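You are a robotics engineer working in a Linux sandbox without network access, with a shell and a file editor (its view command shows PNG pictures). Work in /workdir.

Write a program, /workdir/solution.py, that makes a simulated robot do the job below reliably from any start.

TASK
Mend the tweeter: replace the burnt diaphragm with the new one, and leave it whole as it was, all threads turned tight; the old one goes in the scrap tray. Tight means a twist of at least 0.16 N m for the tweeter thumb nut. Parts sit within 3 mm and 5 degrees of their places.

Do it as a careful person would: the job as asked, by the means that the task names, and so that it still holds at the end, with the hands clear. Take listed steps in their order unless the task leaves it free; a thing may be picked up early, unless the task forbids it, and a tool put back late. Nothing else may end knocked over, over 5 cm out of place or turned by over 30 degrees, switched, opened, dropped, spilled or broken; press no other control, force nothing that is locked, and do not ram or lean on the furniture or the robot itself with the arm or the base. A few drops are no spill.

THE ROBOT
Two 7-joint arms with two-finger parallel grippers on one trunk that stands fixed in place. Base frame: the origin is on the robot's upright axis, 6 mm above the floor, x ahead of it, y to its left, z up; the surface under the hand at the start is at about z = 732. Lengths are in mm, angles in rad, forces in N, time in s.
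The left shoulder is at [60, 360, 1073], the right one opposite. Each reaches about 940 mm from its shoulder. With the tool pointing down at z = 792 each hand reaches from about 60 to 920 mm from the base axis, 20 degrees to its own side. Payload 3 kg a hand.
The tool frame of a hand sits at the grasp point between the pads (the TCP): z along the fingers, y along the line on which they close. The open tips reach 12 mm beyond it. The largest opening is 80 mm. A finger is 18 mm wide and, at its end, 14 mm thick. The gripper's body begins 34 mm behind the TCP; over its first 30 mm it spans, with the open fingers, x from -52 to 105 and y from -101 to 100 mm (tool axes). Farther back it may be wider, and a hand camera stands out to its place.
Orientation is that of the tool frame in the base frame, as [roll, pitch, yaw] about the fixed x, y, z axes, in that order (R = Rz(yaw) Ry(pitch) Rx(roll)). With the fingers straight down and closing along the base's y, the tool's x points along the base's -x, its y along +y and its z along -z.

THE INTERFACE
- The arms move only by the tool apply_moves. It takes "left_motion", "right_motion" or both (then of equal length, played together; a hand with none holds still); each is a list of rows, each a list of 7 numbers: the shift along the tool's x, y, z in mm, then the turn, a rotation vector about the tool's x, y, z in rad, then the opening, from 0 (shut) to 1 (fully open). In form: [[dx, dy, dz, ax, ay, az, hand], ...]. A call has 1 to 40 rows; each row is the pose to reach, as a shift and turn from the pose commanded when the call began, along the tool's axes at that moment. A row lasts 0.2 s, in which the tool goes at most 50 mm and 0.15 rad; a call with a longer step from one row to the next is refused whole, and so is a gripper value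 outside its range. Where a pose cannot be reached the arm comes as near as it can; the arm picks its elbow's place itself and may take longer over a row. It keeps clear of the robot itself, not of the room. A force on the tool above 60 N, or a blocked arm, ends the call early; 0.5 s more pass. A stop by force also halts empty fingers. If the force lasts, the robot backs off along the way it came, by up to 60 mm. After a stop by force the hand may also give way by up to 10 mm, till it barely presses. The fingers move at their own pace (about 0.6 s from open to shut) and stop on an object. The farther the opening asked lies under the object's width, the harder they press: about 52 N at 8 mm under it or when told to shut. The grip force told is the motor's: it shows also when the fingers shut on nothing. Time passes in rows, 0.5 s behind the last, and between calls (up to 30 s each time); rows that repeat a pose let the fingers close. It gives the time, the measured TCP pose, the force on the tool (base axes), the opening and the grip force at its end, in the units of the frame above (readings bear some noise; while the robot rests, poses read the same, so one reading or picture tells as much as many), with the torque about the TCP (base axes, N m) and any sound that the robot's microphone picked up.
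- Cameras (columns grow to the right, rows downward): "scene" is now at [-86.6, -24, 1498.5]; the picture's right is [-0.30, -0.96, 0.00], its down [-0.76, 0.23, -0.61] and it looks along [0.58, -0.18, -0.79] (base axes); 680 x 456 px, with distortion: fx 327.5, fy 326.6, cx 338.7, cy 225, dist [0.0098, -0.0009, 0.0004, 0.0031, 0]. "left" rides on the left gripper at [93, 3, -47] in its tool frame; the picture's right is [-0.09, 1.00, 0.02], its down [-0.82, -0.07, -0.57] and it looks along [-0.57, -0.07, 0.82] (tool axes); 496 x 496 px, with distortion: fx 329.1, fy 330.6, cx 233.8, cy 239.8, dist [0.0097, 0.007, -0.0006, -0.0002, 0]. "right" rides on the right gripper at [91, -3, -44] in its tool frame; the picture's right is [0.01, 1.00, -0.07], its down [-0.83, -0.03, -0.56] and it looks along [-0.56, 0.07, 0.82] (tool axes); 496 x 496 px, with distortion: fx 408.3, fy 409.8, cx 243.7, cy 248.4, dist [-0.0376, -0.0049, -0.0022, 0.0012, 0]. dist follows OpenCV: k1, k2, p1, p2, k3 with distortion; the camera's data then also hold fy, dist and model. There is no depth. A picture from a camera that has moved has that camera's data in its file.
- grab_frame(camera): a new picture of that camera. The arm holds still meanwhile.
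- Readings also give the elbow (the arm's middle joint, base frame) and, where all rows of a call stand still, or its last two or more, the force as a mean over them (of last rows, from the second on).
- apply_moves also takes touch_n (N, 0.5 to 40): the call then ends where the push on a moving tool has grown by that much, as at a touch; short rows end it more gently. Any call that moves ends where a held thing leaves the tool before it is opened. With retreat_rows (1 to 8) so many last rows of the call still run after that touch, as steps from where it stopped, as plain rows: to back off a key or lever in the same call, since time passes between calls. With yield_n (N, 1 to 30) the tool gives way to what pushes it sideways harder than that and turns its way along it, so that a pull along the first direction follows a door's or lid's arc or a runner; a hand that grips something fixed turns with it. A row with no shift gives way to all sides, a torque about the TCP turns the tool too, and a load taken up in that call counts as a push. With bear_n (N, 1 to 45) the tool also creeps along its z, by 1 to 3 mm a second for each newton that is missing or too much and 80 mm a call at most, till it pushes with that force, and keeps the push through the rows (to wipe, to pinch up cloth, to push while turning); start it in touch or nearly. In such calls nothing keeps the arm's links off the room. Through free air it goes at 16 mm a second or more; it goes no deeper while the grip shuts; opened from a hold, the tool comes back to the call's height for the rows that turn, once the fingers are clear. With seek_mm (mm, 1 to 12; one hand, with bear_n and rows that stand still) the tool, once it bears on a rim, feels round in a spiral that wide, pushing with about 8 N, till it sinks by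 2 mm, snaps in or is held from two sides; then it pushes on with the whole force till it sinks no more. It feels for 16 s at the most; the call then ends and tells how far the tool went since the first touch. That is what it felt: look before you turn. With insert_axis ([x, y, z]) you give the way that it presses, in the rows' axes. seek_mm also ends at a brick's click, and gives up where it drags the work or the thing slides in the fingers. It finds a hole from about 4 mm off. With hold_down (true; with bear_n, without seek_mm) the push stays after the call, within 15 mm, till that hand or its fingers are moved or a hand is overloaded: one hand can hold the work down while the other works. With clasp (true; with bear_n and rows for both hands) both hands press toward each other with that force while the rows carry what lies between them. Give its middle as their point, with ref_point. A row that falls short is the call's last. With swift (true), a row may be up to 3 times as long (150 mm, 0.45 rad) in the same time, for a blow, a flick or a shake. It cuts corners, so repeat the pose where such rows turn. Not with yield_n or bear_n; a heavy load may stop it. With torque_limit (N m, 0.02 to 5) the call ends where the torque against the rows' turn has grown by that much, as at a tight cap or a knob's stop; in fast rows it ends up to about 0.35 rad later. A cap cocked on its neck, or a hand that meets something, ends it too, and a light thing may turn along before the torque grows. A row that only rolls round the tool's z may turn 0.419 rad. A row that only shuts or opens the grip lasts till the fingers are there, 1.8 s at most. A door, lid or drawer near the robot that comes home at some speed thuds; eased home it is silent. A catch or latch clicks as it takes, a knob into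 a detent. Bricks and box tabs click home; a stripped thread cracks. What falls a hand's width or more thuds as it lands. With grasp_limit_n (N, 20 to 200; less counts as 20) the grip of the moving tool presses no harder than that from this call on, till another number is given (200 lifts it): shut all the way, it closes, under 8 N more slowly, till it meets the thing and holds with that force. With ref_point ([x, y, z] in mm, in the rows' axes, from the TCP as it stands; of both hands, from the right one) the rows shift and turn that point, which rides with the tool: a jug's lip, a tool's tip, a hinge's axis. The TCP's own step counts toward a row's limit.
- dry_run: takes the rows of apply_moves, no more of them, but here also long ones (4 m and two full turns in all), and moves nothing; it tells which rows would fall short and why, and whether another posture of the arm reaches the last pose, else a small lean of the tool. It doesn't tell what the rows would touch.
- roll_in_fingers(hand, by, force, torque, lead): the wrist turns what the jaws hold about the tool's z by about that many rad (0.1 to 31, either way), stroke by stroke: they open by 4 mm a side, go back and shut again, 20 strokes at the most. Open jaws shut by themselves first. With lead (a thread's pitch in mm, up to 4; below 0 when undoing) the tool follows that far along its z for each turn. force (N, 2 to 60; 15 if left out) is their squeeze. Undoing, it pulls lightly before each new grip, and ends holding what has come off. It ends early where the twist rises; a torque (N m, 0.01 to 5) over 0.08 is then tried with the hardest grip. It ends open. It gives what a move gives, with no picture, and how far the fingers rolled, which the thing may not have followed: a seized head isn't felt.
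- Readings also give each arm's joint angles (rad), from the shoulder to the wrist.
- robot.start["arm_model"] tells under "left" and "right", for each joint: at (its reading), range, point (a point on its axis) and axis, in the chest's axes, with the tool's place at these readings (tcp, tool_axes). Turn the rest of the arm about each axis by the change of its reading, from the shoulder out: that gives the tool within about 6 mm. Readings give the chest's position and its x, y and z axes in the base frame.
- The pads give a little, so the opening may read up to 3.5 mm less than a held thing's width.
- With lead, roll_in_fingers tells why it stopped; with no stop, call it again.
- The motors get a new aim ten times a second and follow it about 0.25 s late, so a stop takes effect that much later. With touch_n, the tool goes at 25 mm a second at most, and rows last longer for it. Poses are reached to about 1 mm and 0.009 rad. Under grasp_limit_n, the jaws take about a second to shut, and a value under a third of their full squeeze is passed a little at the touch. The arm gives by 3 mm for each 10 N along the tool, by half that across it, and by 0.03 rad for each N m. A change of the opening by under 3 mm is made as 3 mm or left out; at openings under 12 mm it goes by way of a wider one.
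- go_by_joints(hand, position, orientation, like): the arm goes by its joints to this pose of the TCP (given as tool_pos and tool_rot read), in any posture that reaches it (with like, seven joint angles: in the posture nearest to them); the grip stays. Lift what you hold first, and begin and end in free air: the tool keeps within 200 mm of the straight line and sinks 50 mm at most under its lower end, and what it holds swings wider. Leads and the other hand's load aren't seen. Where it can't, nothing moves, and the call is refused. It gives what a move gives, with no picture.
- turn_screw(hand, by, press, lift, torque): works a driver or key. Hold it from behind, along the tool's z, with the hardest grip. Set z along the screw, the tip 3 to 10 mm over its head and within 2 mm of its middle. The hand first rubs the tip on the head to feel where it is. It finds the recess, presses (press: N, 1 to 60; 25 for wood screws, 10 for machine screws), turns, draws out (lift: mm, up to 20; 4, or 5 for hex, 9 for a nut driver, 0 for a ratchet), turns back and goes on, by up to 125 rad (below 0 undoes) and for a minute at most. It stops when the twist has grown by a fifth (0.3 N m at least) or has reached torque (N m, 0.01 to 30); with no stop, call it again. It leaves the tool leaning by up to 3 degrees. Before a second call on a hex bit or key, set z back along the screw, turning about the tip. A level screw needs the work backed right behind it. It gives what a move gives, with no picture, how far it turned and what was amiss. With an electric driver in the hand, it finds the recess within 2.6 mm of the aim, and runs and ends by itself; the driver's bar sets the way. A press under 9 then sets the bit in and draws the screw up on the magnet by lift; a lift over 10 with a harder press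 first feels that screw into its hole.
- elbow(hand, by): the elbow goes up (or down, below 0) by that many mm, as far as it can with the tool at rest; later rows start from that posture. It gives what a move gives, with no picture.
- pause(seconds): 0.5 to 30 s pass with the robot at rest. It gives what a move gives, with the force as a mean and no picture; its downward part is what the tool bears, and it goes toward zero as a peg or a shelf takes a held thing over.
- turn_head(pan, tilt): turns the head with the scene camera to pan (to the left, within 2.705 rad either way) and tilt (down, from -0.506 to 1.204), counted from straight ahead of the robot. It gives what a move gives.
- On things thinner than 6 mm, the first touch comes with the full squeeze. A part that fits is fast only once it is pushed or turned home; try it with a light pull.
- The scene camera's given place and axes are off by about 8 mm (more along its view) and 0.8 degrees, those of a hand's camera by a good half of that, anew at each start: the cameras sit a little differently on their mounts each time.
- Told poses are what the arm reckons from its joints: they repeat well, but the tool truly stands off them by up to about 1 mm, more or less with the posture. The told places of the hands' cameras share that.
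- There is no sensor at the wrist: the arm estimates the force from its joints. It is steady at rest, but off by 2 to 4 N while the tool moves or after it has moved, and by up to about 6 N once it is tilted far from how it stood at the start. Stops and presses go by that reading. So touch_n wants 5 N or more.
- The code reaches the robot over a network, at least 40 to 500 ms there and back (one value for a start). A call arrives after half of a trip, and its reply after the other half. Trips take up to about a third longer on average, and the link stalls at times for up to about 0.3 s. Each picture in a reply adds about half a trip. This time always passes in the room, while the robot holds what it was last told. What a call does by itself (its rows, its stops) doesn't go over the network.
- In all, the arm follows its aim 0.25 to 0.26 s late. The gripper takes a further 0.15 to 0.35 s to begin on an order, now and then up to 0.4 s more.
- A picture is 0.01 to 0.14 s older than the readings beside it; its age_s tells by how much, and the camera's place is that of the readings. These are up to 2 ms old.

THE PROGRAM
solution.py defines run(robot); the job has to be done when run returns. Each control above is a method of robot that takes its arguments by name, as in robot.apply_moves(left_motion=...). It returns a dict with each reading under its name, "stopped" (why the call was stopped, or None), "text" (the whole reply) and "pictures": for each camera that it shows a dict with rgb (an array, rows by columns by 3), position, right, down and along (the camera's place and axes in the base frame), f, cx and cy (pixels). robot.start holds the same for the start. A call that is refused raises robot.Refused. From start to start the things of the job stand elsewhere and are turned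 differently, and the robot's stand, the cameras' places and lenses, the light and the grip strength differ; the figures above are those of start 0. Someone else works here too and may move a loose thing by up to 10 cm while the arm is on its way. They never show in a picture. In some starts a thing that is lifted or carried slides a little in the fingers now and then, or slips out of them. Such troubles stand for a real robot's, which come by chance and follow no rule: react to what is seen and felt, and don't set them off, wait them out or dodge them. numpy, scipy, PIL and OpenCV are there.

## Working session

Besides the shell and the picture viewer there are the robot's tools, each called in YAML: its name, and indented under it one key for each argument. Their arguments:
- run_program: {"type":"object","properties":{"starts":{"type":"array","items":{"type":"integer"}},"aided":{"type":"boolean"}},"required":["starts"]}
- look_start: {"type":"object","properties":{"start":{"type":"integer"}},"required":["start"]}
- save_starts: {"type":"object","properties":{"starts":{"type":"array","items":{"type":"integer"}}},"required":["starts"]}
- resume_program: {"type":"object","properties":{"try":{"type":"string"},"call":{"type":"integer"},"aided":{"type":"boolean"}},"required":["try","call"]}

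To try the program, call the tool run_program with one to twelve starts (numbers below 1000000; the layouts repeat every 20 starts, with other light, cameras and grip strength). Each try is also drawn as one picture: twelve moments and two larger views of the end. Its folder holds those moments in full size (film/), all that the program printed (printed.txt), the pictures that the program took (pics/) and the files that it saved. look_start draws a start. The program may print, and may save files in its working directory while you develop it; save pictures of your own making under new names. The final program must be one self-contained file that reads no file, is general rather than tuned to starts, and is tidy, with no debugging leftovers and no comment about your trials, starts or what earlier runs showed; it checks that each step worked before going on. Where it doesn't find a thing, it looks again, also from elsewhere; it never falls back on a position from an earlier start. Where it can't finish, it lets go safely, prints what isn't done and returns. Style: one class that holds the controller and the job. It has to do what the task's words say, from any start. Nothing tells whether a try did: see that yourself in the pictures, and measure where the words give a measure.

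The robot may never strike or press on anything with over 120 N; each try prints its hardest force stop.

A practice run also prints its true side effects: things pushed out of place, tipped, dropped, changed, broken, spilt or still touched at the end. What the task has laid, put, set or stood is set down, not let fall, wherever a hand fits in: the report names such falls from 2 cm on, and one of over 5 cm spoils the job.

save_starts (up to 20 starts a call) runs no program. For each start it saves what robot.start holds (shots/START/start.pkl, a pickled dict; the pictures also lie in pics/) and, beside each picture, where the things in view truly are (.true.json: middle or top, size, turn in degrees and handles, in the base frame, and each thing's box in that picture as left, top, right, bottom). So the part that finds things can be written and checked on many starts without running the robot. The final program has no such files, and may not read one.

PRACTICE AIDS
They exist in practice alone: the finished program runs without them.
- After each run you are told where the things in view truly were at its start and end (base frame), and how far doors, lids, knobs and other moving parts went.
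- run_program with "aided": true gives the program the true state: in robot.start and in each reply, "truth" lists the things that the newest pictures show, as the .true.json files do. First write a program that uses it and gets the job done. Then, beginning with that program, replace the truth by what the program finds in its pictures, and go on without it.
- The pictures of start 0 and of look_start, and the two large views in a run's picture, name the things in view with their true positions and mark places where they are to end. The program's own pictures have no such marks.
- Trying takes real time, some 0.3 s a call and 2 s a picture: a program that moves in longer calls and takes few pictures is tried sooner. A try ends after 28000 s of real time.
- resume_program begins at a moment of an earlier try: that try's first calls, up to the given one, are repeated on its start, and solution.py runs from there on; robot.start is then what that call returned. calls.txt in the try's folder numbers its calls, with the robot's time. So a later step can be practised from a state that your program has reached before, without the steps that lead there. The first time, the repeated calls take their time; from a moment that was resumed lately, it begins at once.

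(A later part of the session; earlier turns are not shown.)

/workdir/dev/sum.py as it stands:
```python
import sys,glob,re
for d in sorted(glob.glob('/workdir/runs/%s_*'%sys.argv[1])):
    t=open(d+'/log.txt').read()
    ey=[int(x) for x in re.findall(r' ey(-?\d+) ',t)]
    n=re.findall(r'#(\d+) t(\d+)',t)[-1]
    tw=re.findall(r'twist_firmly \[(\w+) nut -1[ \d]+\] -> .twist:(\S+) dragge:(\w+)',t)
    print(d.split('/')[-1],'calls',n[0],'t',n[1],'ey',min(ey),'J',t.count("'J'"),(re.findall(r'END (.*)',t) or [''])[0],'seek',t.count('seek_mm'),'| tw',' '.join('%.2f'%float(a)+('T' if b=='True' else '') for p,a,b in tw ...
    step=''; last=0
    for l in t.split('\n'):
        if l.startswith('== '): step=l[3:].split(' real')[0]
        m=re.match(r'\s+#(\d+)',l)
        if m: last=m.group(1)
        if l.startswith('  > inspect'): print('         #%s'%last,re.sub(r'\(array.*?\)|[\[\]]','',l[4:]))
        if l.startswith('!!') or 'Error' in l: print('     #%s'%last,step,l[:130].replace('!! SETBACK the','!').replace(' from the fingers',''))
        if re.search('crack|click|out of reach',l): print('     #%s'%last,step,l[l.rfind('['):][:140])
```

run_program:
  starts: [138,114,107,116,140,141,142,143,144,145,146,148]
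  aided: true

```text
start 138: the program ran to its end; ended at 1123 s after 546 calls; force stops 0; side effects: none; picture: runs/032_start138/film.png
truly, at the start (base frame, mm): horn tweeter magnet middle [629.0, -18.0, 772.0], turned -81.0 degrees; throat cover middle [629.0, -18.0, 802.0], turned -81.0 degrees; new diaphragm middle [460.0, -364.0, 753.0], turned 105.0 degrees; tweeter thumb nut middle [622.0, 25.0, 800.0], turned -81.0 degrees; tweeter thumb nut middle [635.0, -61.0, 801.0], turned 66.0 degrees; burnt diaphragm middle [629.0, -18.0, 788.0], turned -81.0 degrees; scrap top [679.0, -264.0, 749.0], turned -85.0 degrees; level meter middle [748.0, 166.0, 770.0], turned -86.0 degrees; yellow plug middle [610.0, 185.0, 751.0], turned -82.0 degrees; green plug middle [666.0, 292.0, 751.0], turned -61.0 degrees; yellow plug middle [575.0, 120.0, 751.0], turned -123.0 degrees; green patch lead middle [574.0, 277.0, 748.0]; green plug middle [652.0, 321.0, 751.0], turned -88.0 degrees; yellow patch lead middle [514.0, 189.0, 748.0]; scrap tray middle [679.0, -264.0, 756.0], turned -85.0 degrees; dummy load middle [751.0, 357.0, 770.0], turned -92.0 degrees
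truly, at the end (base frame, mm): horn tweeter magnet middle [622.0, -18.0, 772.0], turned -91.0 degrees; throat cover middle [622.0, -19.0, 802.0], turned -91.0 degrees; new diaphragm middle [622.0, -18.0, 788.0], turned 149.0 degrees; tweeter thumb nut middle [622.0, 25.0, 800.0], turned -5.0 degrees; tweeter thumb nut middle [621.0, -62.0, 800.0], turned 138.0 degrees; burnt diaphragm middle [676.0, -267.0, 757.0], turned -131.0 degrees; scrap top [679.0, -264.0, 749.0], turned -85.0 degrees; yellow plug middle [575.0, 120.0, 751.0], turned -123.0 degrees; level meter middle [748.0, 166.0, 770.0], turned -86.0 degrees; yellow plug middle [610.0, 185.0, 751.0], turned -82.0 degrees; yellow patch lead middle [514.0, 189.0, 748.0]; scrap tray middle [679.0, -264.0, 756.0], turned -85.0 degrees; green patch lead middle [574.0, 277.0, 748.0]; green plug middle [666.0, 292.0, 751.0], turned -61.0 degrees; orange plug middle [604.0, 405.0, 752.0], turned -140.0 degrees; leaflet middle [922.0, -256.0, 884.0], turned -86.0 degrees
Trying again, as the cover is no longer where it was.
The first nut is tight, at 0.26 N m.
The second nut is tight, at 0.39 N m.
The tweeter is mended.

start 114: the program ran to its end; ended at 1047 s after 543 calls; force stops 0; side effects: none; picture: runs/032_start114/film.png
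truly, at the start (base frame, mm): horn tweeter magnet middle [632.0, -250.0, 762.0], turned -116.0 degrees; throat cover middle [632.0, -250.0, 794.0], turned -116.0 degrees; new diaphragm middle [539.0, -429.0, 741.0], turned -132.0 degrees; tweeter thumb nut middle [653.0, -208.0, 794.0], turned -17.0 degrees; tweeter thumb nut middle [612.0, -291.0, 793.0], turned 153.0 degrees; scrap top [697.0, -385.0, 737.0], turned -82.0 degrees; yellow plug middle [665.0, 40.0, 739.0], turned -90.0 degrees; yellow patch lead middle [578.0, 89.0, 736.0]; yellow plug middle [666.0, 158.0, 739.0], turned -67.0 degrees; level meter middle [824.0, 67.0, 757.0], turned -62.0 degrees; green plug middle [683.0, 213.0, 739.0], turned -86.0 degrees; green patch lead middle [609.0, 261.0, 736.0]; green plug middle [709.0, 268.0, 739.0], turned -101.0 degrees; orange plug middle [684.0, 300.0, 740.0], turned -73.0 degrees; dummy load middle [820.0, 263.0, 757.0], turned -95.0 degrees; scrap tray middle [697.0, -385.0, 744.0], turned -82.0 degrees
truly, at the end (base frame, mm): horn tweeter magnet middle [633.0, -243.0, 762.0], turned -111.0 degrees; throat cover middle [633.0, -243.0, 794.0], turned -110.0 degrees; new diaphragm middle [633.0, -243.0, 778.0], turned -108.0 degrees; tweeter thumb nut middle [649.0, -200.0, 792.0], turned -46.0 degrees; tweeter thumb nut middle [616.0, -286.0, 792.0], turned 152.0 degrees; burnt diaphragm middle [695.0, -386.0, 745.0], turned -129.0 degrees; scrap top [697.0, -385.0, 737.0], turned -82.0 degrees; scrap tray middle [697.0, -385.0, 744.0], turned -82.0 degrees; leaflet middle [938.0, -272.0, 866.0], turned -86.0 degrees; yellow plug middle [665.0, 40.0, 739.0], turned -90.0 degrees; yellow patch lead middle [578.0, 89.0, 736.0]; level meter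 middle [824.0, 67.0, 757.0], turned -62.0 degrees; green patch lead middle [609.0, 261.0, 736.0]
Trying again, as the new diaphragm is no longer where it was.
The first nut is tight, at 0.41 N m.
The second nut is tight, at 0.26 N m.
The tweeter is mended.

start 107: the program ran to its end; ended at 1023 s after 569 calls; force stops 0; side effects: none; picture: runs/032_start107/film.png
truly, at the start (base frame, mm): horn tweeter magnet middle [523.0, -145.0, 771.0], turned -123.0 degrees; throat cover middle [523.0, -145.0, 800.0], turned -123.0 degrees; new diaphragm middle [687.0, -74.0, 752.0], turned 129.0 degrees; tweeter thumb nut middle [546.0, -109.0, 798.0], turned -123.0 degrees; tweeter thumb nut middle [500.0, -180.0, 798.0], turned 51.0 degrees; burnt diaphragm middle [523.0, -145.0, 786.0], turned -123.0 degrees; scrap top [708.0, -277.0, 748.0], turned -145.0 degrees; yellow plug middle [618.0, 160.0, 751.0], turned -79.0 degrees; level meter middle [777.0, 151.0, 771.0], turned -68.0 degrees; yellow plug middle [590.0, 185.0, 752.0], turned -40.0 degrees; green plug middle [617.0, 244.0, 751.0], turned -89.0 degrees; green plug middle [624.0, 271.0, 751.0], turned -102.0 degrees; yellow patch lead middle [525.0, 134.0, 748.0]; dummy load middle [735.0, 338.0, 771.0], turned -89.0 degrees; green patch lead middle [529.0, 269.0, 748.0]; orange plug middle [580.0, 370.0, 752.0], turned -66.0 degrees
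truly, at the end (base frame, mm): horn tweeter magnet middle [529.0, -146.0, 771.0], turned -134.0 degrees; throat cover middle [528.0, -145.0, 800.0], turned -134.0 degrees; new diaphragm middle [529.0, -145.0, 786.0], turned 161.0 degrees; tweeter thumb nut middle [558.0, -115.0, 798.0], turned -136.0 degrees; tweeter thumb nut middle [500.0, -176.0, 798.0], turned 124.0 degrees; burnt diaphragm middle [708.0, -280.0, 756.0], turned -99.0 degrees; scrap top [708.0, -277.0, 748.0], turned -145.0 degrees; scrap tray middle [708.0, -277.0, 755.0], turned -145.0 degrees; yellow patch lead middle [525.0, 134.0, 748.0]; orange plug middle [580.0, 370.0, 752.0], turned -66.0 degrees; green patch lead middle [529.0, 269.0, 748.0]; yellow plug middle [618.0, 160.0, 751.0], turned -79.0 degrees; yellow plug middle [590.0, 185.0, 752.0], turned -40.0 degrees; blue plug middle [576.0, 525.0, 752.0], turned -57.0 degrees; green plug middle [624.0, 271.0, 751.0], turned -102.0 degrees; green plug middle [617.0, 244.0, 751.0], turned -89.0 degrees
Trying again, as the second nut slipped from the fingers.
Trying again, as the second nut is on its stud.
The first nut is tight, at 0.26 N m.
The second nut is tight, at 0.26 N m.
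The tweeter is mended.

start 116: the program ran to its end; ended at 913 s after 503 calls; force stops 0; side effects: none; picture: runs/032_start116/film.png
truly, at the start (base frame, mm): horn tweeter magnet middle [685.0, -35.0, 766.0], turned -130.0 degrees; throat cover middle [685.0, -35.0, 798.0], turned -130.0 degrees; new diaphragm middle [555.0, -246.0, 745.0], turned 14.0 degrees; tweeter thumb nut middle [715.0, 1.0, 797.0], turned -39.0 degrees; tweeter thumb nut middle [655.0, -70.0, 796.0], turned -130.0 degrees; scrap top [676.0, -356.0, 741.0], turned -143.0 degrees; scrap tray middle [676.0, -356.0, 748.0], turned -143.0 degrees; yellow patch lead middle [630.0, 170.0, 740.0]; leaflet middle [909.0, -224.0, 877.0], turned -91.0 degrees
truly, at the end (base frame, mm): horn tweeter magnet middle [683.0, -30.0, 766.0], turned -140.0 degrees; throat cover middle [684.0, -30.0, 798.0], turned -141.0 degrees; new diaphragm middle [683.0, -29.0, 783.0], turned -6.0 degrees; tweeter thumb nut middle [719.0, 0.0, 796.0], turned 178.0 degrees; tweeter thumb nut middle [647.0, -60.0, 796.0], turned -23.0 degrees; burnt diaphragm middle [677.0, -356.0, 749.0], turned -99.0 degrees; scrap top [676.0, -356.0, 741.0], turned -143.0 degrees; yellow plug middle [723.0, 126.0, 744.0], turned -99.0 degrees; yellow patch lead middle [630.0, 170.0, 740.0]; level meter middle [837.0, 159.0, 764.0], turned -78.0 degrees; yellow plug middle [723.0, 198.0, 744.0], turned -92.0 degrees; leaflet middle [909.0, -224.0, 877.0], turned -91.0 degrees; green plug middle [706.0, 262.0, 744.0], turned -97.0 degrees; scrap tray middle [676.0, -356.0, 748.0], turned -143.0 degrees; green patch lead middle [606.0, 305.0, 740.0]; orange plug middle [656.0, 432.0, 745.0], turned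 -145.0 degrees
The first nut is tight, at 0.27 N m.
The second nut is tight, at 0.30 N m.
The tweeter is mended.

start 140: the program ran to its end; ended at 1020 s after 547 calls; force stops 0; side effects: none; picture: runs/032_start140/film.png
truly, at the start (base frame, mm): horn tweeter magnet middle [576.0, -28.0, 760.0], turned -132.0 degrees; throat cover middle [576.0, -28.0, 792.0], turned -132.0 degrees; new diaphragm middle [364.0, -278.0, 740.0], turned 142.0 degrees; tweeter thumb nut middle [607.0, 6.0, 791.0], turned -151.0 degrees; tweeter thumb nut middle [546.0, -63.0, 791.0], turned -149.0 degrees; scrap top [510.0, -276.0, 736.0], turned 33.0 degrees; level meter middle [633.0, 237.0, 759.0], turned -100.0 degrees; yellow plug middle [477.0, 194.0, 738.0], turned -96.0 degrees; yellow plug middle [509.0, 290.0, 738.0], turned -102.0 degrees; yellow patch lead middle [403.0, 261.0, 735.0]; green plug middle [445.0, 340.0, 738.0], turned -112.0 degrees; dummy load middle [619.0, 424.0, 759.0], turned -89.0 degrees; scrap tray middle [510.0, -276.0, 743.0], turned 33.0 degrees; green plug middle [476.0, 391.0, 738.0], turned -107.0 degrees; leaflet middle [795.0, -40.0, 856.0], turned -91.0 degrees; orange plug middle [490.0, 473.0, 739.0], turned -54.0 degrees
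truly, at the end (base frame, mm): horn tweeter magnet middle [577.0, -23.0, 760.0], turned -133.0 degrees; throat cover middle [577.0, -22.0, 792.0], turned -133.0 degrees; new diaphragm middle [576.0, -22.0, 777.0], turned 129.0 degrees; tweeter thumb nut middle [608.0, 11.0, 790.0], turned -174.0 degrees; tweeter thumb nut middle [545.0, -56.0, 790.0], turned -147.0 degrees; burnt diaphragm middle [508.0, -280.0, 744.0], turned -104.0 degrees; scrap top [510.0, -276.0, 736.0], turned 33.0 degrees; leaflet middle [795.0, -40.0, 856.0], turned -91.0 degrees; yellow plug middle [477.0, 194.0, 738.0], turned -96.0 degrees; level meter middle [633.0, 237.0, 759.0], turned -100.0 degrees; scrap tray middle [510.0, -276.0, 743.0], turned 33.0 degrees; green plug middle [445.0, 340.0, 738.0], turned -112.0 degrees; green patch lead middle [373.0, 398.0, 735.0]; green plug middle [476.0, 391.0, 738.0], turned -107.0 degrees; orange plug middle [490.0, 473.0, 739.0], turned -54.0 degrees; yellow patch lead middle [403.0, 261.0, 735.0]
Trying again, as the cover slipped from the fingers.
The first nut is tight, at 0.31 N m.
The second nut is tight, at 0.27 N m.
The tweeter is mended.

start 141: the program ran to its end; ended at 1114 s after 584 calls; force stops 0; side effects: none; picture: runs/032_start141/film.png
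truly, at the start (base frame, mm): horn tweeter magnet middle [575.0, 2.0, 765.0], turned -21.0 degrees; throat cover middle [575.0, 2.0, 794.0], turned -21.0 degrees; new diaphragm middle [433.0, -252.0, 746.0], turned -179.0 degrees; tweeter thumb nut middle [536.0, 17.0, 792.0], turned -21.0 degrees; tweeter thumb nut middle [615.0, -13.0, 792.0], turned -21.0 degrees; burnt diaphragm middle [575.0, 2.0, 780.0], turned -21.0 degrees; scrap top [639.0, -273.0, 742.0], turned 68.0 degrees; scrap tray middle [639.0, -273.0, 750.0], turned 68.0 degrees; yellow plug middle [556.0, 191.0, 745.0], turned -61.0 degrees; yellow patch lead middle [466.0, 212.0, 741.0]; yellow plug middle [555.0, 249.0, 745.0], turned -98.0 degrees; level meter middle [695.0, 175.0, 765.0], turned -82.0 degrees; green plug middle [557.0, 323.0, 745.0], turned -96.0 degrees; green patch lead middle [462.0, 358.0, 741.0]; green plug middle [551.0, 380.0, 745.0], turned -96.0 degrees; leaflet middle [851.0, -175.0, 876.0], turned -82.0 degrees
truly, at the end (base frame, mm): horn tweeter magnet middle [575.0, 2.0, 765.0], turned -21.0 degrees; throat cover middle [575.0, 2.0, 794.0], turned -20.0 degrees; new diaphragm middle [575.0, 2.0, 780.0], turned -79.0 degrees; tweeter thumb nut middle [535.0, 17.0, 792.0], turned -121.0 degrees; tweeter thumb nut middle [614.0, -13.0, 792.0], turned -111.0 degrees; burnt diaphragm middle [640.0, -271.0, 750.0], turned -157.0 degrees; scrap top [639.0, -273.0, 742.0], turned 68.0 degrees; level meter middle [695.0, 175.0, 765.0], turned -82.0 degrees; yellow plug middle [556.0, 191.0, 745.0], turned -61.0 degrees; yellow patch lead middle [466.0, 212.0, 741.0]; yellow plug middle [555.0, 249.0, 745.0], turned -98.0 degrees; leaflet middle [851.0, -175.0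, 876.0], turned -82.0 degrees; green patch lead middle [462.0, 358.0, 741.0]; scrap tray middle [639.0, -273.0, 750.0], turned 68.0 degrees; orange plug middle [539.0, 411.0, 746.0], turned -90.0 degrees; green plug middle [551.0, 380.0, 745.0], turned -96.0 degrees
The first nut is tight, at 0.23 N m.
The second nut is tight, at 0.32 N m.
The tweeter is mended.

start 142: the program ran to its end; ended at 1048 s after 502 calls; force stops 0; side effects: none; picture: runs/032_start142/film.png
truly, at the start (base frame, mm): horn tweeter magnet middle [421.0, -80.0, 770.0], turned -41.0 degrees; throat cover middle [421.0, -80.0, 803.0], turned -41.0 degrees; new diaphragm middle [420.0, -264.0, 748.0], turned 72.0 degrees; tweeter thumb nut middle [384.0, -49.0, 801.0], turned -41.0 degrees; tweeter thumb nut middle [457.0, -112.0, 801.0], turned -41.0 degrees; scrap top [557.0, -255.0, 743.0], turned -130.0 degrees; leaflet middle [774.0, -47.0, 867.0], turned -79.0 degrees; level meter middle [613.0, 261.0, 766.0], turned -77.0 degrees; scrap tray middle [557.0, -255.0, 750.0], turned -130.0 degrees; yellow plug middle [457.0, 273.0, 746.0], turned -156.0 degrees; yellow plug middle [497.0, 318.0, 747.0], turned -141.0 degrees
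truly, at the end (base frame, mm): horn tweeter magnet middle [421.0, -77.0, 770.0], turned -44.0 degrees; throat cover middle [421.0, -77.0, 803.0], turned -45.0 degrees; new diaphragm middle [421.0, -77.0, 787.0], turned 163.0 degrees; tweeter thumb nut middle [386.0, -43.0, 801.0], turned 180.0 degrees; tweeter thumb nut middle [455.0, -110.0, 801.0], turned 176.0 degrees; burnt diaphragm middle [555.0, -256.0, 752.0], turned -166.0 degrees; scrap top [557.0, -255.0, 743.0], turned -130.0 degrees; scrap tray middle [557.0, -255.0, 750.0], turned -130.0 degrees; yellow patch lead middle [413.0, 360.0, 746.0]; green patch lead middle [425.0, 344.0, 743.0]; orange plug middle [432.0, 463.0, 747.0], turned -67.0 degrees; green plug middle [489.0, 404.0, 746.0], turned -48.0 degrees; green plug middle [505.0, 399.0, 746.0], turned -48.0 degrees; yellow plug middle [497.0, 318.0, 747.0], turned -141.0 degrees; yellow plug middle [457.0, 273.0, 746.0], turned -156.0 degrees; leaflet middle [774.0, -47.0, 867.0], turned -79.0 degrees
The first nut is tight, at 0.36 N m.
The second nut is tight, at 0.48 N m.
The tweeter is mended.

start 143: the program ran to its end; ended at 1129 s after 597 calls; force stops 0; side effects: none; picture: runs/032_start143/film.png
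truly, at the start (base frame, mm): horn tweeter magnet middle [384.0, -124.0, 767.0], turned -106.0 degrees; throat cover middle [384.0, -124.0, 796.0], turned -106.0 degrees; new diaphragm middle [541.0, -208.0, 749.0], turned 13.0 degrees; tweeter thumb nut middle [396.0, -84.0, 795.0], turned -163.0 degrees; tweeter thumb nut middle [373.0, -164.0, 795.0], turned 51.0 degrees; scrap top [519.0, -399.0, 745.0], turned 137.0 degrees; scrap tray middle [519.0, -399.0, 752.0], turned 137.0 degrees; yellow patch lead middle [463.0, 57.0, 744.0]; yellow plug middle [566.0, 82.0, 747.0], turned -64.0 degrees; level meter middle [669.0, 57.0, 766.0], turned -62.0 degrees; yellow plug middle [496.0, 149.0, 747.0], turned -28.0 degrees; green plug middle [580.0, 219.0, 747.0], turned -109.0 degrees; leaflet middle [773.0, -300.0, 875.0], turned -107.0 degrees; green patch lead middle [498.0, 269.0, 744.0]
truly, at the end (base frame, mm): horn tweeter magnet middle [389.0, -120.0, 767.0], turned -117.0 degrees; throat cover middle [389.0, -119.0, 796.0], turned -117.0 degrees; new diaphragm middle [389.0, -120.0, 782.0], turned 16.0 degrees; tweeter thumb nut middle [408.0, -83.0, 794.0], turned 161.0 degrees; tweeter thumb nut middle [370.0, -157.0, 794.0], turned -69.0 degrees; burnt diaphragm middle [520.0, -399.0, 753.0], turned -177.0 degrees; scrap top [519.0, -399.0, 745.0], turned 137.0 degrees; yellow patch lead middle [463.0, 57.0, 744.0]; yellow plug middle [566.0, 82.0, 747.0], turned -64.0 degrees; yellow plug middle [496.0, 149.0, 747.0], turned -28.0 degrees; blue plug middle [532.0, 471.0, 748.0], turned -71.0 degrees; orange plug middle [546.0, 313.0, 748.0], turned -56.0 degrees; green patch lead middle [498.0, 269.0, 744.0]; scrap tray middle [519.0, -399.0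, 752.0], turned 137.0 degrees; level meter middle [669.0, 57.0, 766.0], turned -62.0 degrees; green plug middle [596.0, 296.0, 747.0], turned -81.0 degrees
The first nut is tight, at 0.25 N m.
The second nut is tight, at 0.30 N m.
The tweeter is mended.

start 144: the program ran to its end; ended at 1079 s after 526 calls; force stops 0; side effects: none; picture: runs/032_start144/film.png
truly, at the start (base frame, mm): horn tweeter magnet middle [595.0, -81.0, 777.0], turned -163.0 degrees; throat cover middle [595.0, -81.0, 811.0], turned -163.0 degrees; new diaphragm middle [468.0, -440.0, 756.0], turned 157.0 degrees; tweeter thumb nut middle [642.0, -67.0, 810.0], turned -129.0 degrees; tweeter thumb nut middle [549.0, -95.0, 809.0], turned 116.0 degrees; burnt diaphragm middle [595.0, -81.0, 794.0], turned -163.0 degrees; scrap top [628.0, -260.0, 751.0], turned 138.0 degrees; yellow plug middle [562.0, 155.0, 753.0], turned -81.0 degrees; yellow plug middle [555.0, 195.0, 753.0], turned -78.0 degrees; green plug middle [560.0, 235.0, 753.0], turned -125.0 degrees; yellow patch lead middle [469.0, 154.0, 750.0]; level meter middle [715.0, 95.0, 773.0], turned -99.0 degrees; scrap tray middle [628.0, -260.0, 758.0], turned 138.0 degrees; green plug middle [573.0, 298.0, 753.0], turned -108.0 degrees; green patch lead middle [481.0, 298.0, 750.0]; dummy load middle [721.0, 292.0, 773.0], turned -105.0 degrees
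truly, at the end (base frame, mm): horn tweeter magnet middle [598.0, -90.0, 777.0], turned -175.0 degrees; throat cover middle [599.0, -90.0, 811.0], turned -174.0 degrees; new diaphragm middle [598.0, -90.0, 794.0], turned -122.0 degrees; tweeter thumb nut middle [646.0, -85.0, 808.0], turned 36.0 degrees; tweeter thumb nut middle [550.0, -94.0, 808.0], turned 173.0 degrees; burnt diaphragm middle [629.0, -259.0, 759.0], turned -88.0 degrees; scrap top [628.0, -260.0, 751.0], turned 138.0 degrees; scrap tray middle [628.0, -260.0, 758.0], turned 138.0 degrees; level meter middle [715.0, 95.0, 773.0], turned -99.0 degrees; leaflet middle [852.0, -206.0, 885.0], turned -101.0 degrees; yellow plug middle [562.0, 155.0, 753.0], turned -81.0 degrees; yellow patch lead middle [469.0, 154.0, 750.0]; green patch lead middle [481.0, 298.0, 750.0]; yellow plug middle [555.0, 195.0, 753.0], turned -78.0 degrees; orange plug middle [590.0, 371.0, 754.0], turned -97.0 degrees; green plug middle [573.0, 298.0, 753.0], turned -108.0 degrees
The first nut is tight, at 0.36 N m.
The second nut is tight, at 0.36 N m.
The tweeter is mended.

start 145: the program ran to its end; ended at 1243 s after 672 calls; force stops 0; side effects: none; picture: runs/032_start145/film.png
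truly, at the start (base frame, mm): horn tweeter magnet middle [566.0, -134.0, 771.0], turned -122.0 degrees; throat cover middle [566.0, -134.0, 800.0], turned -122.0 degrees; new diaphragm middle [405.0, -353.0, 752.0], turned 105.0 degrees; tweeter thumb nut middle [589.0, -97.0, 798.0], turned -122.0 degrees; tweeter thumb nut middle [544.0, -170.0, 798.0], turned -122.0 degrees; scrap top [581.0, -300.0, 748.0], turned -82.0 degrees; level meter middle [670.0, 210.0, 772.0], turned -79.0 degrees; scrap tray middle [581.0, -300.0, 756.0], turned -82.0 degrees; leaflet middle [850.0, -90.0, 877.0], turned -79.0 degrees; yellow plug middle [493.0, 145.0, 751.0], turned -80.0 degrees; yellow plug middle [462.0, 249.0, 751.0], turned -57.0 degrees; dummy load middle [625.0, 386.0, 772.0], turned -87.0 degrees; green plug middle [477.0, 298.0, 751.0], turned -96.0 degrees; green plug middle [491.0, 331.0, 751.0], turned -115.0 degrees; yellow patch lead middle [390.0, 166.0, 747.0]
truly, at the end (base frame, mm): horn tweeter magnet middle [566.0, -133.0, 771.0], turned -121.0 degrees; throat cover middle [566.0, -133.0, 800.0], turned -122.0 degrees; new diaphragm middle [566.0, -133.0, 786.0], turned 118.0 degrees; tweeter thumb nut middle [588.0, -97.0, 798.0], turned 113.0 degrees; tweeter thumb nut middle [544.0, -169.0, 798.0], turned 141.0 degrees; burnt diaphragm middle [585.0, -296.0, 756.0], turned -127.0 degrees; scrap top [581.0, -300.0, 748.0], turned -82.0 degrees; scrap tray middle [581.0, -300.0, 756.0], turned -82.0 degrees; leaflet middle [850.0, -90.0, 877.0], turned -79.0 degrees; green patch lead middle [403.0, 346.0, 748.0]; orange plug middle [471.0, 408.0, 752.0], turned -79.0 degrees; green plug middle [491.0, 331.0, 751.0], turned -115.0 degrees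; green plug middle [477.0, 298.0, 751.0], turned -96.0 degrees; yellow plug middle [493.0, 145.0, 751.0], turned -80.0 degrees; yellow plug middle [462.0, 249.0, 751.0], turned -57.0 degrees; blue plug middle [463.0, 549.0, 752.0], turned -76.0 degrees
The first nut is tight, at 0.29 N m.
The second nut is tight, at 0.24 N m.
The tweeter is mended.

start 146: the program ran to its end; ended at 1206 s after 558 calls; force stops 0; side effects: none; picture: runs/032_start146/film.png
truly, at the start (base frame, mm): horn tweeter magnet middle [600.0, 12.0, 771.0], turned -26.0 degrees; throat cover middle [600.0, 12.0, 804.0], turned -26.0 degrees; new diaphragm middle [518.0, -257.0, 749.0], turned 51.0 degrees; tweeter thumb nut middle [556.0, 33.0, 803.0], turned 169.0 degrees; tweeter thumb nut middle [644.0, -9.0, 803.0], turned -100.0 degrees; scrap top [638.0, -224.0, 745.0], turned 121.0 degrees; yellow plug middle [586.0, 156.0, 747.0], turned -133.0 degrees; yellow patch lead middle [524.0, 244.0, 744.0]; yellow plug middle [615.0, 235.0, 747.0], turned -124.0 degrees; scrap tray middle [638.0, -224.0, 752.0], turned 121.0 degrees; green patch lead middle [532.0, 307.0, 746.0]; level meter middle [715.0, 208.0, 765.0], turned -60.0 degrees; green plug middle [621.0, 318.0, 747.0], turned -49.0 degrees; green plug middle [593.0, 395.0, 747.0], turned -47.0 degrees; orange plug middle [578.0, 414.0, 748.0], turned -57.0 degrees; dummy load middle [717.0, 399.0, 765.0], turned -89.0 degrees
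truly, at the end (base frame, mm): horn tweeter magnet middle [599.0, 14.0, 771.0], turned -27.0 degrees; throat cover middle [599.0, 13.0, 804.0], turned -27.0 degrees; new diaphragm middle [600.0, 14.0, 788.0], turned 144.0 degrees; tweeter thumb nut middle [556.0, 36.0, 802.0], turned 168.0 degrees; tweeter thumb nut middle [642.0, -9.0, 802.0], turned -28.0 degrees; burnt diaphragm middle [636.0, -224.0, 753.0], turned -109.0 degrees; scrap top [638.0, -224.0, 745.0], turned 121.0 degrees; yellow plug middle [586.0, 156.0, 747.0], turned -133.0 degrees; level meter middle [715.0, 208.0, 765.0], turned -60.0 degrees; yellow plug middle [615.0, 235.0, 747.0], turned -124.0 degrees; scrap tray middle [638.0, -224.0, 752.0], turned 121.0 degrees; yellow patch lead middle [524.0, 244.0, 744.0]; green patch lead middle [532.0, 307.0, 746.0]; green plug middle [621.0, 318.0, 747.0], turned -49.0 degrees; orange plug middle [578.0, 414.0, 748.0], turned -57.0 degrees; green plug middle [593.0, 395.0, 747.0], turned -47.0 degrees
Trying again, as the first nut slipped from the fingers.
The first nut is tight, at 0.40 N m.
The second nut is tight, at 0.39 N m.
The tweeter is mended.

start 148: the program ran to its end; ended at 985 s after 542 calls; force stops 0; side effects: none; picture: runs/032_start148/film.png
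truly, at the start (base frame, mm): horn tweeter magnet middle [654.0, 18.0, 771.0], turned -72.0 degrees; throat cover middle [654.0, 18.0, 802.0], turned -72.0 degrees; new diaphragm middle [455.0, -117.0, 750.0], turned -149.0 degrees; tweeter thumb nut middle [640.0, 61.0, 801.0], turned 71.0 degrees; tweeter thumb nut middle [668.0, -26.0, 800.0], turned -72.0 degrees; scrap top [638.0, -161.0, 746.0], turned 176.0 degrees; yellow plug middle [571.0, 250.0, 749.0], turned -85.0 degrees; yellow plug middle [554.0, 287.0, 749.0], turned -94.0 degrees; yellow patch lead middle [469.0, 260.0, 745.0]; scrap tray middle [638.0, -161.0, 753.0], turned 176.0 degrees; green plug middle [557.0, 319.0, 749.0], turned -96.0 degrees; level meter middle [749.0, 236.0, 770.0], turned -89.0 degrees; green patch lead middle [457.0, 352.0, 745.0]; green plug middle [545.0, 392.0, 749.0], turned -86.0 degrees; orange plug middle [568.0, 444.0, 750.0], turned -93.0 degrees; dummy load middle [696.0, 429.0, 770.0], turned -88.0 degrees
truly, at the end (base frame, mm): horn tweeter magnet middle [656.0, 22.0, 771.0], turned -73.0 degrees; throat cover middle [656.0, 22.0, 802.0], turned -73.0 degrees; new diaphragm middle [656.0, 22.0, 787.0], turned -73.0 degrees; tweeter thumb nut middle [643.0, 66.0, 800.0], turned 6.0 degrees; tweeter thumb nut middle [669.0, -22.0, 800.0], turned 93.0 degrees; burnt diaphragm middle [633.0, -157.0, 754.0], turned -142.0 degrees; scrap top [638.0, -161.0, 746.0], turned 176.0 degrees; scrap tray middle [638.0, -161.0, 753.0], turned 176.0 degrees; leaflet middle [861.0, -152.0, 885.0], turned -89.0 degrees; level meter middle [749.0, 236.0, 770.0], turned -89.0 degrees; yellow plug middle [571.0, 250.0, 749.0], turned -85.0 degrees; green patch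 lead middle [457.0, 352.0, 745.0]; yellow plug middle [554.0, 287.0, 749.0], turned -94.0 degrees; green plug middle [545.0, 392.0, 749.0], turned -86.0 degrees; yellow patch lead middle [469.0, 260.0, 745.0]; green plug middle [557.0, 319.0, 749.0], turned -96.0 degrees
Trying again, as the new diaphragm is no longer where it was.
The first nut is tight, at 0.39 N m.
The second nut is tight, at 0.39 N m.
The tweeter is mended.
```

```bash
cd /workdir/dev; python sum.py 032 | sed 's/| tw.*//' | cut -c1-160; python tw3.py 032 -v | sed -E 's/ [0-9]{3}:[-0-9.]*T?//g'
```

```text
032_start107 calls 569 t 1023 ey -360 J 9 real 1958 cpu 98 seek 0 
     #125 reach [second nut 8 -0.800] ! second nut slipped
     #137 hunt [second nut] ! second nut is on its stud
032_start114 calls 543 t 1047 ey -395 J 6 real 1905 cpu 99 seek 0 
     #195 reach [new diaphragm] ! new diaphragm is no longer where it was
         #207 inspect new diaphragm -> True , '(537.3 -350.4 734.6 y-120.2 t0.7)')
032_start116 calls 503 t 913 ey -384 J 2 real 1828 cpu 91 seek 0 
032_start138 calls 546 t 1123 ey -369 J 2 real 1995 cpu 104 seek 0 
     #208 reach [cover] ! cover is no longer where it was
         #218 inspect cover -> True , '(472.0 -204.3 746.2 y-24.6 t0.4)')
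032_start140 calls 547 t 1020 ey -354 J 4 real 1964 cpu 110 seek 0 
     #145 reach [cover] ! cover slipped
         #158 inspect cover -> True , '(576.5 -26.4 768.3 y49.7 t0.6)')
032_start141 calls 584 t 1113 ey -362 J 11 real 1990 cpu 98 seek 0 
032_start142 calls 502 t 1048 ey -360 J 14 real 1757 cpu 88 seek 0 
032_start143 calls 597 t 1129 ey -383 J 20 real 2036 cpu 106 seek 0 
032_start144 calls 526 t 1078 ey -388 J 9 real 1843 cpu 89 seek 0 
032_start145 calls 672 t 1243 ey -361 J 6 real 2133 cpu 109 seek 0 
032_start146 calls 558 t 1205 ey -354 J 11 real 1864 cpu 89 seek 0 
     #69 park [] ! first nut slipped
         #81 inspect first nut -> True , '(548.0 -121.9 748.8 y18.0 t78.6)')
         #117 inspect first nut -> True , '(486.0 -133.5 741.5 y31.2 t0.2)')
032_start148 calls 542 t 985 ey -350 J 6 real 1882 cpu 95 seek 0 
     #185 reach [new diaphragm] ! new diaphragm is no longer where it was
         #196 inspect new diaphragm -> True , '(448.1 -198.5 743.7 y-120.1 t0.5)')
0 nan nan []/workdir/dev/tw3.py:31: RuntimeWarning: Mean of empty slice.
  free=np.array(free); print(len(free),free.mean(),free.std(),np.sort(free)[-12:])
numpy/_core/_methods.py:144: RuntimeWarning: invalid value encountered in scalar divide
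  ret = ret.dtype.type(ret / rcount)
numpy/_core/_methods.py:222: RuntimeWarning: Degrees of freedom <= 0 for slice
  ret = _var(a, axis=axis, dtype=dtype, out=out, ddof=ddof,
numpy/_core/_methods.py:180: RuntimeWarning: invalid value encountered in divide
  arrmean = um.true_divide(arrmean, div, out=arrmean,
numpy/_core/_methods.py:214: RuntimeWarning: invalid value encountered in scalar divide
  ret = ret.dtype.type(ret / rcount)
numpy/lib/_function_base_impl.py:571: RuntimeWarning: Mean of empty slice.
  avg = a.mean(axis, **keepdims_kw)
numpy/_core/_methods.py:136: RuntimeWarning: invalid value encountered in divide
  ret = um.true_divide(
numpy/lib/_function_base_impl.py:3057: RuntimeWarning: Degrees of freedom <= 0 for slice
  c = cov(x, y, rowvar, dtype=dtype)
numpy/lib/_function_base_impl.py:2914: RuntimeWarning: divide by zero encountered in divide
  c *= np.true_divide(1, fact)
numpy/lib/_function_base_impl.py:2914: RuntimeWarning: invalid value encountered in multiply
  c *= np.true_divide(1, fact)
Traceback (most recent call last):
  File "/workdir/dev/tw3.py", line 32, in <module>
    pairs=np.array([(a,b) for p in per for a,b in zip(p,p[1:])]); print(np.corrcoef(pairs.T)[0,1])
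                                                                        ~~~~~~~~~~~~~~~~~~~~^^^^^
IndexError: invalid index to scalar variable.
```

```bash
cd /workdir && cat dev/mk.sh && ls && ls dev && wc -l src/* && cat dev/tw3.py
```

```text
#!/bin/sh
cd /workdir; cat src/[a-e]_*.py > solution.py; [ "$1" = final ] || cat dev/z_dev.py $1 >> solution.py; python -m py_compile solution.py; wc -l solution.py
__pycache__
dev
pics
runs
shots
solution.py
src
src_v1
src_v2
src_v3
src_v4
start0
aided1.py
base.py
cal.pkl
cams.py
close.pkl
cmp.sh
ed.py
g1.py
geo.py
held.pkl
held2.pkl
lib.py
lint.py
mk.sh
mont.py
res.py
seg.sh
show.py
sl.sh
slips.py
sum.py
t1.py
t10.py
t11.py
t12.py
t13.py
t14.py
t15.py
t16.py
t17.py
t18.py
t19.py
t2.py
t20.py
t21.py
t22.py
t3.py
t30.py
t4.py
t5.py
t6.py
t7.py
t8.py
t9.py
tt.py
tw.py
tw2.py
tw3.py
walk.py
x1.py
x2.py
x3.py
x_e1.py
x_inj.py
x_res.py
z_dev.py
zs.py
   17 src/a_head.py
   39 src/b_shapes.py
  319 src/c_vision.py
   99 src/d_map.py
  905 src/e_job.py
 1379 total
import re,glob,sys,numpy as np
free=[];tight=[];per=[]
for f in sorted(glob.glob('../runs/%s_*/log.txt'%sys.argv[1])):
    T=open(f).read()
    for nm in ('first','second'):
        parts=T.split('== screw_on [%s nut]'%nm)
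        if len(parts)<2: continue
        t=parts[-1].split('== screw_on')[0].split('== finish')[0].split('\n')
        rel=None;cum=0;rec=[];hand=None;nuts=None;mag=None
        m=re.findall(r'(?:mag|cov)\[\S+ \S+ \S+ y(-?\d+)','== screw_on'.join(parts[:-1])); mag=int(m[-1]) if m else 0
        for l in t:
            m=re.search(r'#(\d+) t\d+ (\d+).*?\((\S+) (\S+) (\S+) y',l)
            if m: hand=np.array([float(m[3]),float(m[4])])
            if 'TRUE' in l:
                m=re.search(r'(?:mag|cov)\[\S+ \S+ \S+ y(-?\d+)',l)
                if m: mag=int(m[1])
                m=re.search(r'nut(\[.*\])',l)
                if m: nuts=[[int(x) for x in a] for a in re.findall(r'\[(-?\d+) (-?\d+) (\d+) y(-?\d+)',m[1].split('old')[0].split('new')[0].split('tray')[0])]
                if nuts and hand is not None:
                    n=min(nuts,key=lambda a:np.hypot(*(hand-a[:2])))
                    if np.hypot(*(hand-n[:2]))<10:
                        r=n[3]-mag
                        if rel is not None: cum+=(r-rel+180)%360-180
                        rel=r
            m=re.search(r'twist_firmly \[\w+ nut -1 \d\] -> \{twist:(\S+) dragge:(\w+)',l)
            if m: rec.append((cum,float(m[1]),m[2][0],m[1]=='0'))
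        if not rec: continue
        rem=[c-rec[-1][0] for c,*_ in rec]
        fr=[r[1] for r,x in zip(rec,rem) if x>50 and not r[3]]; free+=fr; per.append(fr)
        if '-v' in sys.argv: print(f[8:-8],nm[:3],' '.join('%d:%.2f%s'%(x,r[1],'T'*(r[2]=='T')) for r,x in zip(rec,rem)))
free=np.array(free); print(len(free),free.mean(),free.std(),np.sort(free)[-12:])
pairs=np.array([(a,b) for p in per for a,b in zip(p,p[1:])]); print(np.corrcoef(pairs.T)[0,1])
```

```bash
cd /workdir/dev && sed -i 's/nut -1 \\d\\\]/nut -1 \\d[ \\d]*\\]/' tw3.py && grep -n "twist_firmly" tw3.py && python tw3.py 032 -v; python tw3.py 029 -v
```

```text
25:            m=re.search(r'twist_firmly \[\w+ nut -1 \d[ \d]*\] -> \{twist:(\S+) dragge:(\w+)',l)
032_start107 fir 451:-0.10 362:-0.03 271:-0.00 181:-0.07 92:0.06 18:0.19 7:0.19 2:0.27T 0:0.39T
032_start107 sec 281:0.11 190:-0.01 101:-0.06 12:0.17 2:0.34 1:0.17T 0:0.28 0:0.35
032_start114 fir 265:0.10 176:-0.05 85:-0.00 1:0.43 0:0.40
032_start114 sec 425:-0.05 337:0.04 246:0.03 157:-0.01 66:0.02 9:0.28 5:0.10 6:0.28 0:0.36
032_start116 fir 342:-0.00 252:-0.03 161:0.06 72:-0.00 0:0.31 0:0.27 0:0.24 0:0.26
032_start116 sec 330:-0.01 241:0.04 151:-0.03 60:-0.02 18:0.23 5:0.38 0:0.28
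032_start138 fir 396:-0.07 307:0.07 215:-0.16 124:0.24 92:0.02 5:0.35 1:0.09T 1:0.21T 0:0.27T 0:0.39T
032_start138 sec 215:-0.11 124:0.09 34:-0.06 7:0.18 1:0.48T 0:0.51T
032_start140 fir 339:-0.00 279:0.01 190:-0.04 100:-0.04 11:0.22 0:0.35 0:0.36
032_start140 sec 431:0.02 403:0.03 311:0.01 221:0.25 191:-0.04 100:-0.05 42:0.19 12:0.22 1:0.36 0:0.32
032_start141 fir 500:0.02 410:-0.01 319:0.01 226:-0.03 133:0.03 39:0.01 7:0.33 6:0.20 6:0.17 2:0.24 1:0.06 0:0.24 0:0.40
032_start141 sec 309:-0.01 248:-0.03 158:-0.00 68:-0.07 0:0.23 0:0.32 0:0.40
032_start142 fir 374:0.09 283:0.12 192:0.05 101:0.06 10:0.27 0:0.46
032_start142 sec 193:0.06 102:-0.01 11:0.30 0:0.66
032_start143 fir 331:0.11 236:-0.04 143:-0.00 51:-0.01 2:0.27T 1:0.18T 1:0.27T 0:0.22T 0:0.29T
032_start143 sec 518:-0.01 429:0.07 337:0.06 247:-0.03 158:0.01 69:-0.02 10:0.11 3:0.32 1:0.33 0:0.24T
032_start144 fir 326:-0.02 236:-0.01 144:0.03 53:-0.05 3:0.26T 1:0.40T 0:0.42T
032_start144 sec 312:-0.05 220:0.05 129:0.04 38:0.13 11:0.16 2:0.45T 0:0.48T
032_start145 fir 413:0.02 322:-0.05 231:-0.04 155:0.17 125:0.03 34:0.10 10:0.36T 4:0.18T 0:0.33T
032_start145 sec 508:-0.05 418:-0.02 326:-0.01 235:-0.01 189:0.05 99:-0.10 24:0.16 9:0.36 4:0.27T 2:0.12T 1:0.13T 0:0.25T 0:0.38T
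032_start146 fir 303:-0.17 210:0.11 117:0.08 25:-0.01 10:0.36 4:-0.21T 1:0.32T 0:0.47T
032_start146 sec 114:-0.04 22:0.07 8:0.30 0:0.47
032_start148 fir 491:-0.01 401:-0.07 310:0.18 280:0.02 191:0.10 98:-0.11 53:0.16 23:0.10 1:0.43 0:0.35
032_start148 sec 316:0.02 224:-0.00 131:0.15 40:0.01 1:0.40 0:0.37
98 0.010612244897959183 0.07261607634635753 [0.1  0.1  0.11 0.11 0.11 0.12 0.15 0.16 0.17 0.18 0.24 0.25]
-0.30298192100434806
029_start108 fir 378:0.09 360:0.01 332:-0.04 303:0.02 273:0.06 227:0.05 195:0.08 178:0.01 147:-0.07 134:0.04 86:0.08 72:0.07 36:0.06 18:0.07 5:0.13 -1:0.41T 0:0.28T
029_start108 sec 296:0.04 282:0.03 252:-0.03 238:0.03 177:0.01 161:-0.00 70:-0.02 11:0.15 1:0.48 0:0.26
029_start122 fir 490:0.02 400:-0.12 310:-0.07 220:0.20 190:-0.10 116:0.13 23:-0.08 8:0.30 0:0.30 0:0.43
029_start122 sec 31:0.18 16:0.18 3:0.30 0:0.38
029_start123 fir 339:0.01 247:0.07 217:0.07 127:0.05 37:-0.00 11:0.47 0:0.63
029_start123 sec 432:-0.03 340:0.01 248:-0.03 155:-0.02 63:0.03 16:0.22 3:0.35 0:0.50
029_start126 fir 304:-0.06 211:-0.09 119:0.05 26:0.16 0:0.39T 0:0.30T
029_start126 sec 24:0.07 10:0.35 0:0.38T
029_start128 fir 424:-0.16 349:-0.04 256:0.09 159:0.03 64:0.04 4:0.25 0:0.37T 0:0.42T
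029_start128 sec 152:0.07 63:0.05 19:0.32 6:0.34 0:0.31T
029_start129 fir 484:-0.06 394:0.05 304:0.02 215:0.03 124:-0.04 35:0.14 10:0.30 0:0.42
029_start129 sec 223:0.01 132:0.05 43:0.07 14:0.15 1:0.32 1:0.18 1:0.31 0:0.24
029_start132 fir 260:0.19 231:-0.00 142:0.10 51:0.09 11:0.43 10:0.23 0:0.29
029_start132 sec 399:0.03 308:0.03 219:0.08 128:-0.04 40:-0.01 11:0.20 0:0.50
029_start135 fir 342:-0.05 281:-0.04 218:0.07 136:0.24 106:0.13 76:0.06 45:0.22 16:0.27 12:0.01 8:0.23 4:0.42 0:0.52
029_start135 sec 473:0.16 444:0.10 399:-0.03 382:0.22 368:0.09 322:0.05 233:0.02 218:0.17 187:0.11 156:0.06 140:0.20 114:-0.14 69:-0.02 12:-0.00 11:0.33 0:0.41
029_start136 fir 310:-0.01 219:0.11 188:0.01 97:0.14 10:0.03 4:0.14T 1:0.27T 1:0.18T 0:0.16T 0:0.35T 0:0.37T
029_start136 sec 334:0.03 244:-0.04 214:0.17 183:0.17 154:-0.22 63:-0.09 1:0.11T 0:0.36T 0:0.34T
029_start147 fir 438:0.08 348:-0.01 255:-0.02 162:-0.02 70:0.04 4:0.37 0:0.39
029_start147 sec 434:-0.01 342:-0.03 250:-0.00 160:0.01 69:0.02 1:0.42 0:0.34
029_start153 fir 337:-0.19 247:0.13 157:0.08 67:-0.02 9:0.27 0:0.45
029_start153 sec 334:0.13 244:0.02 154:-0.03 65:0.07 8:0.43 0:0.48
106 0.029433962264150945 0.08243728535302418 [0.13 0.13 0.14 0.16 0.17 0.17 0.17 0.19 0.2  0.2  0.22 0.24]
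0.014628333236063308
```

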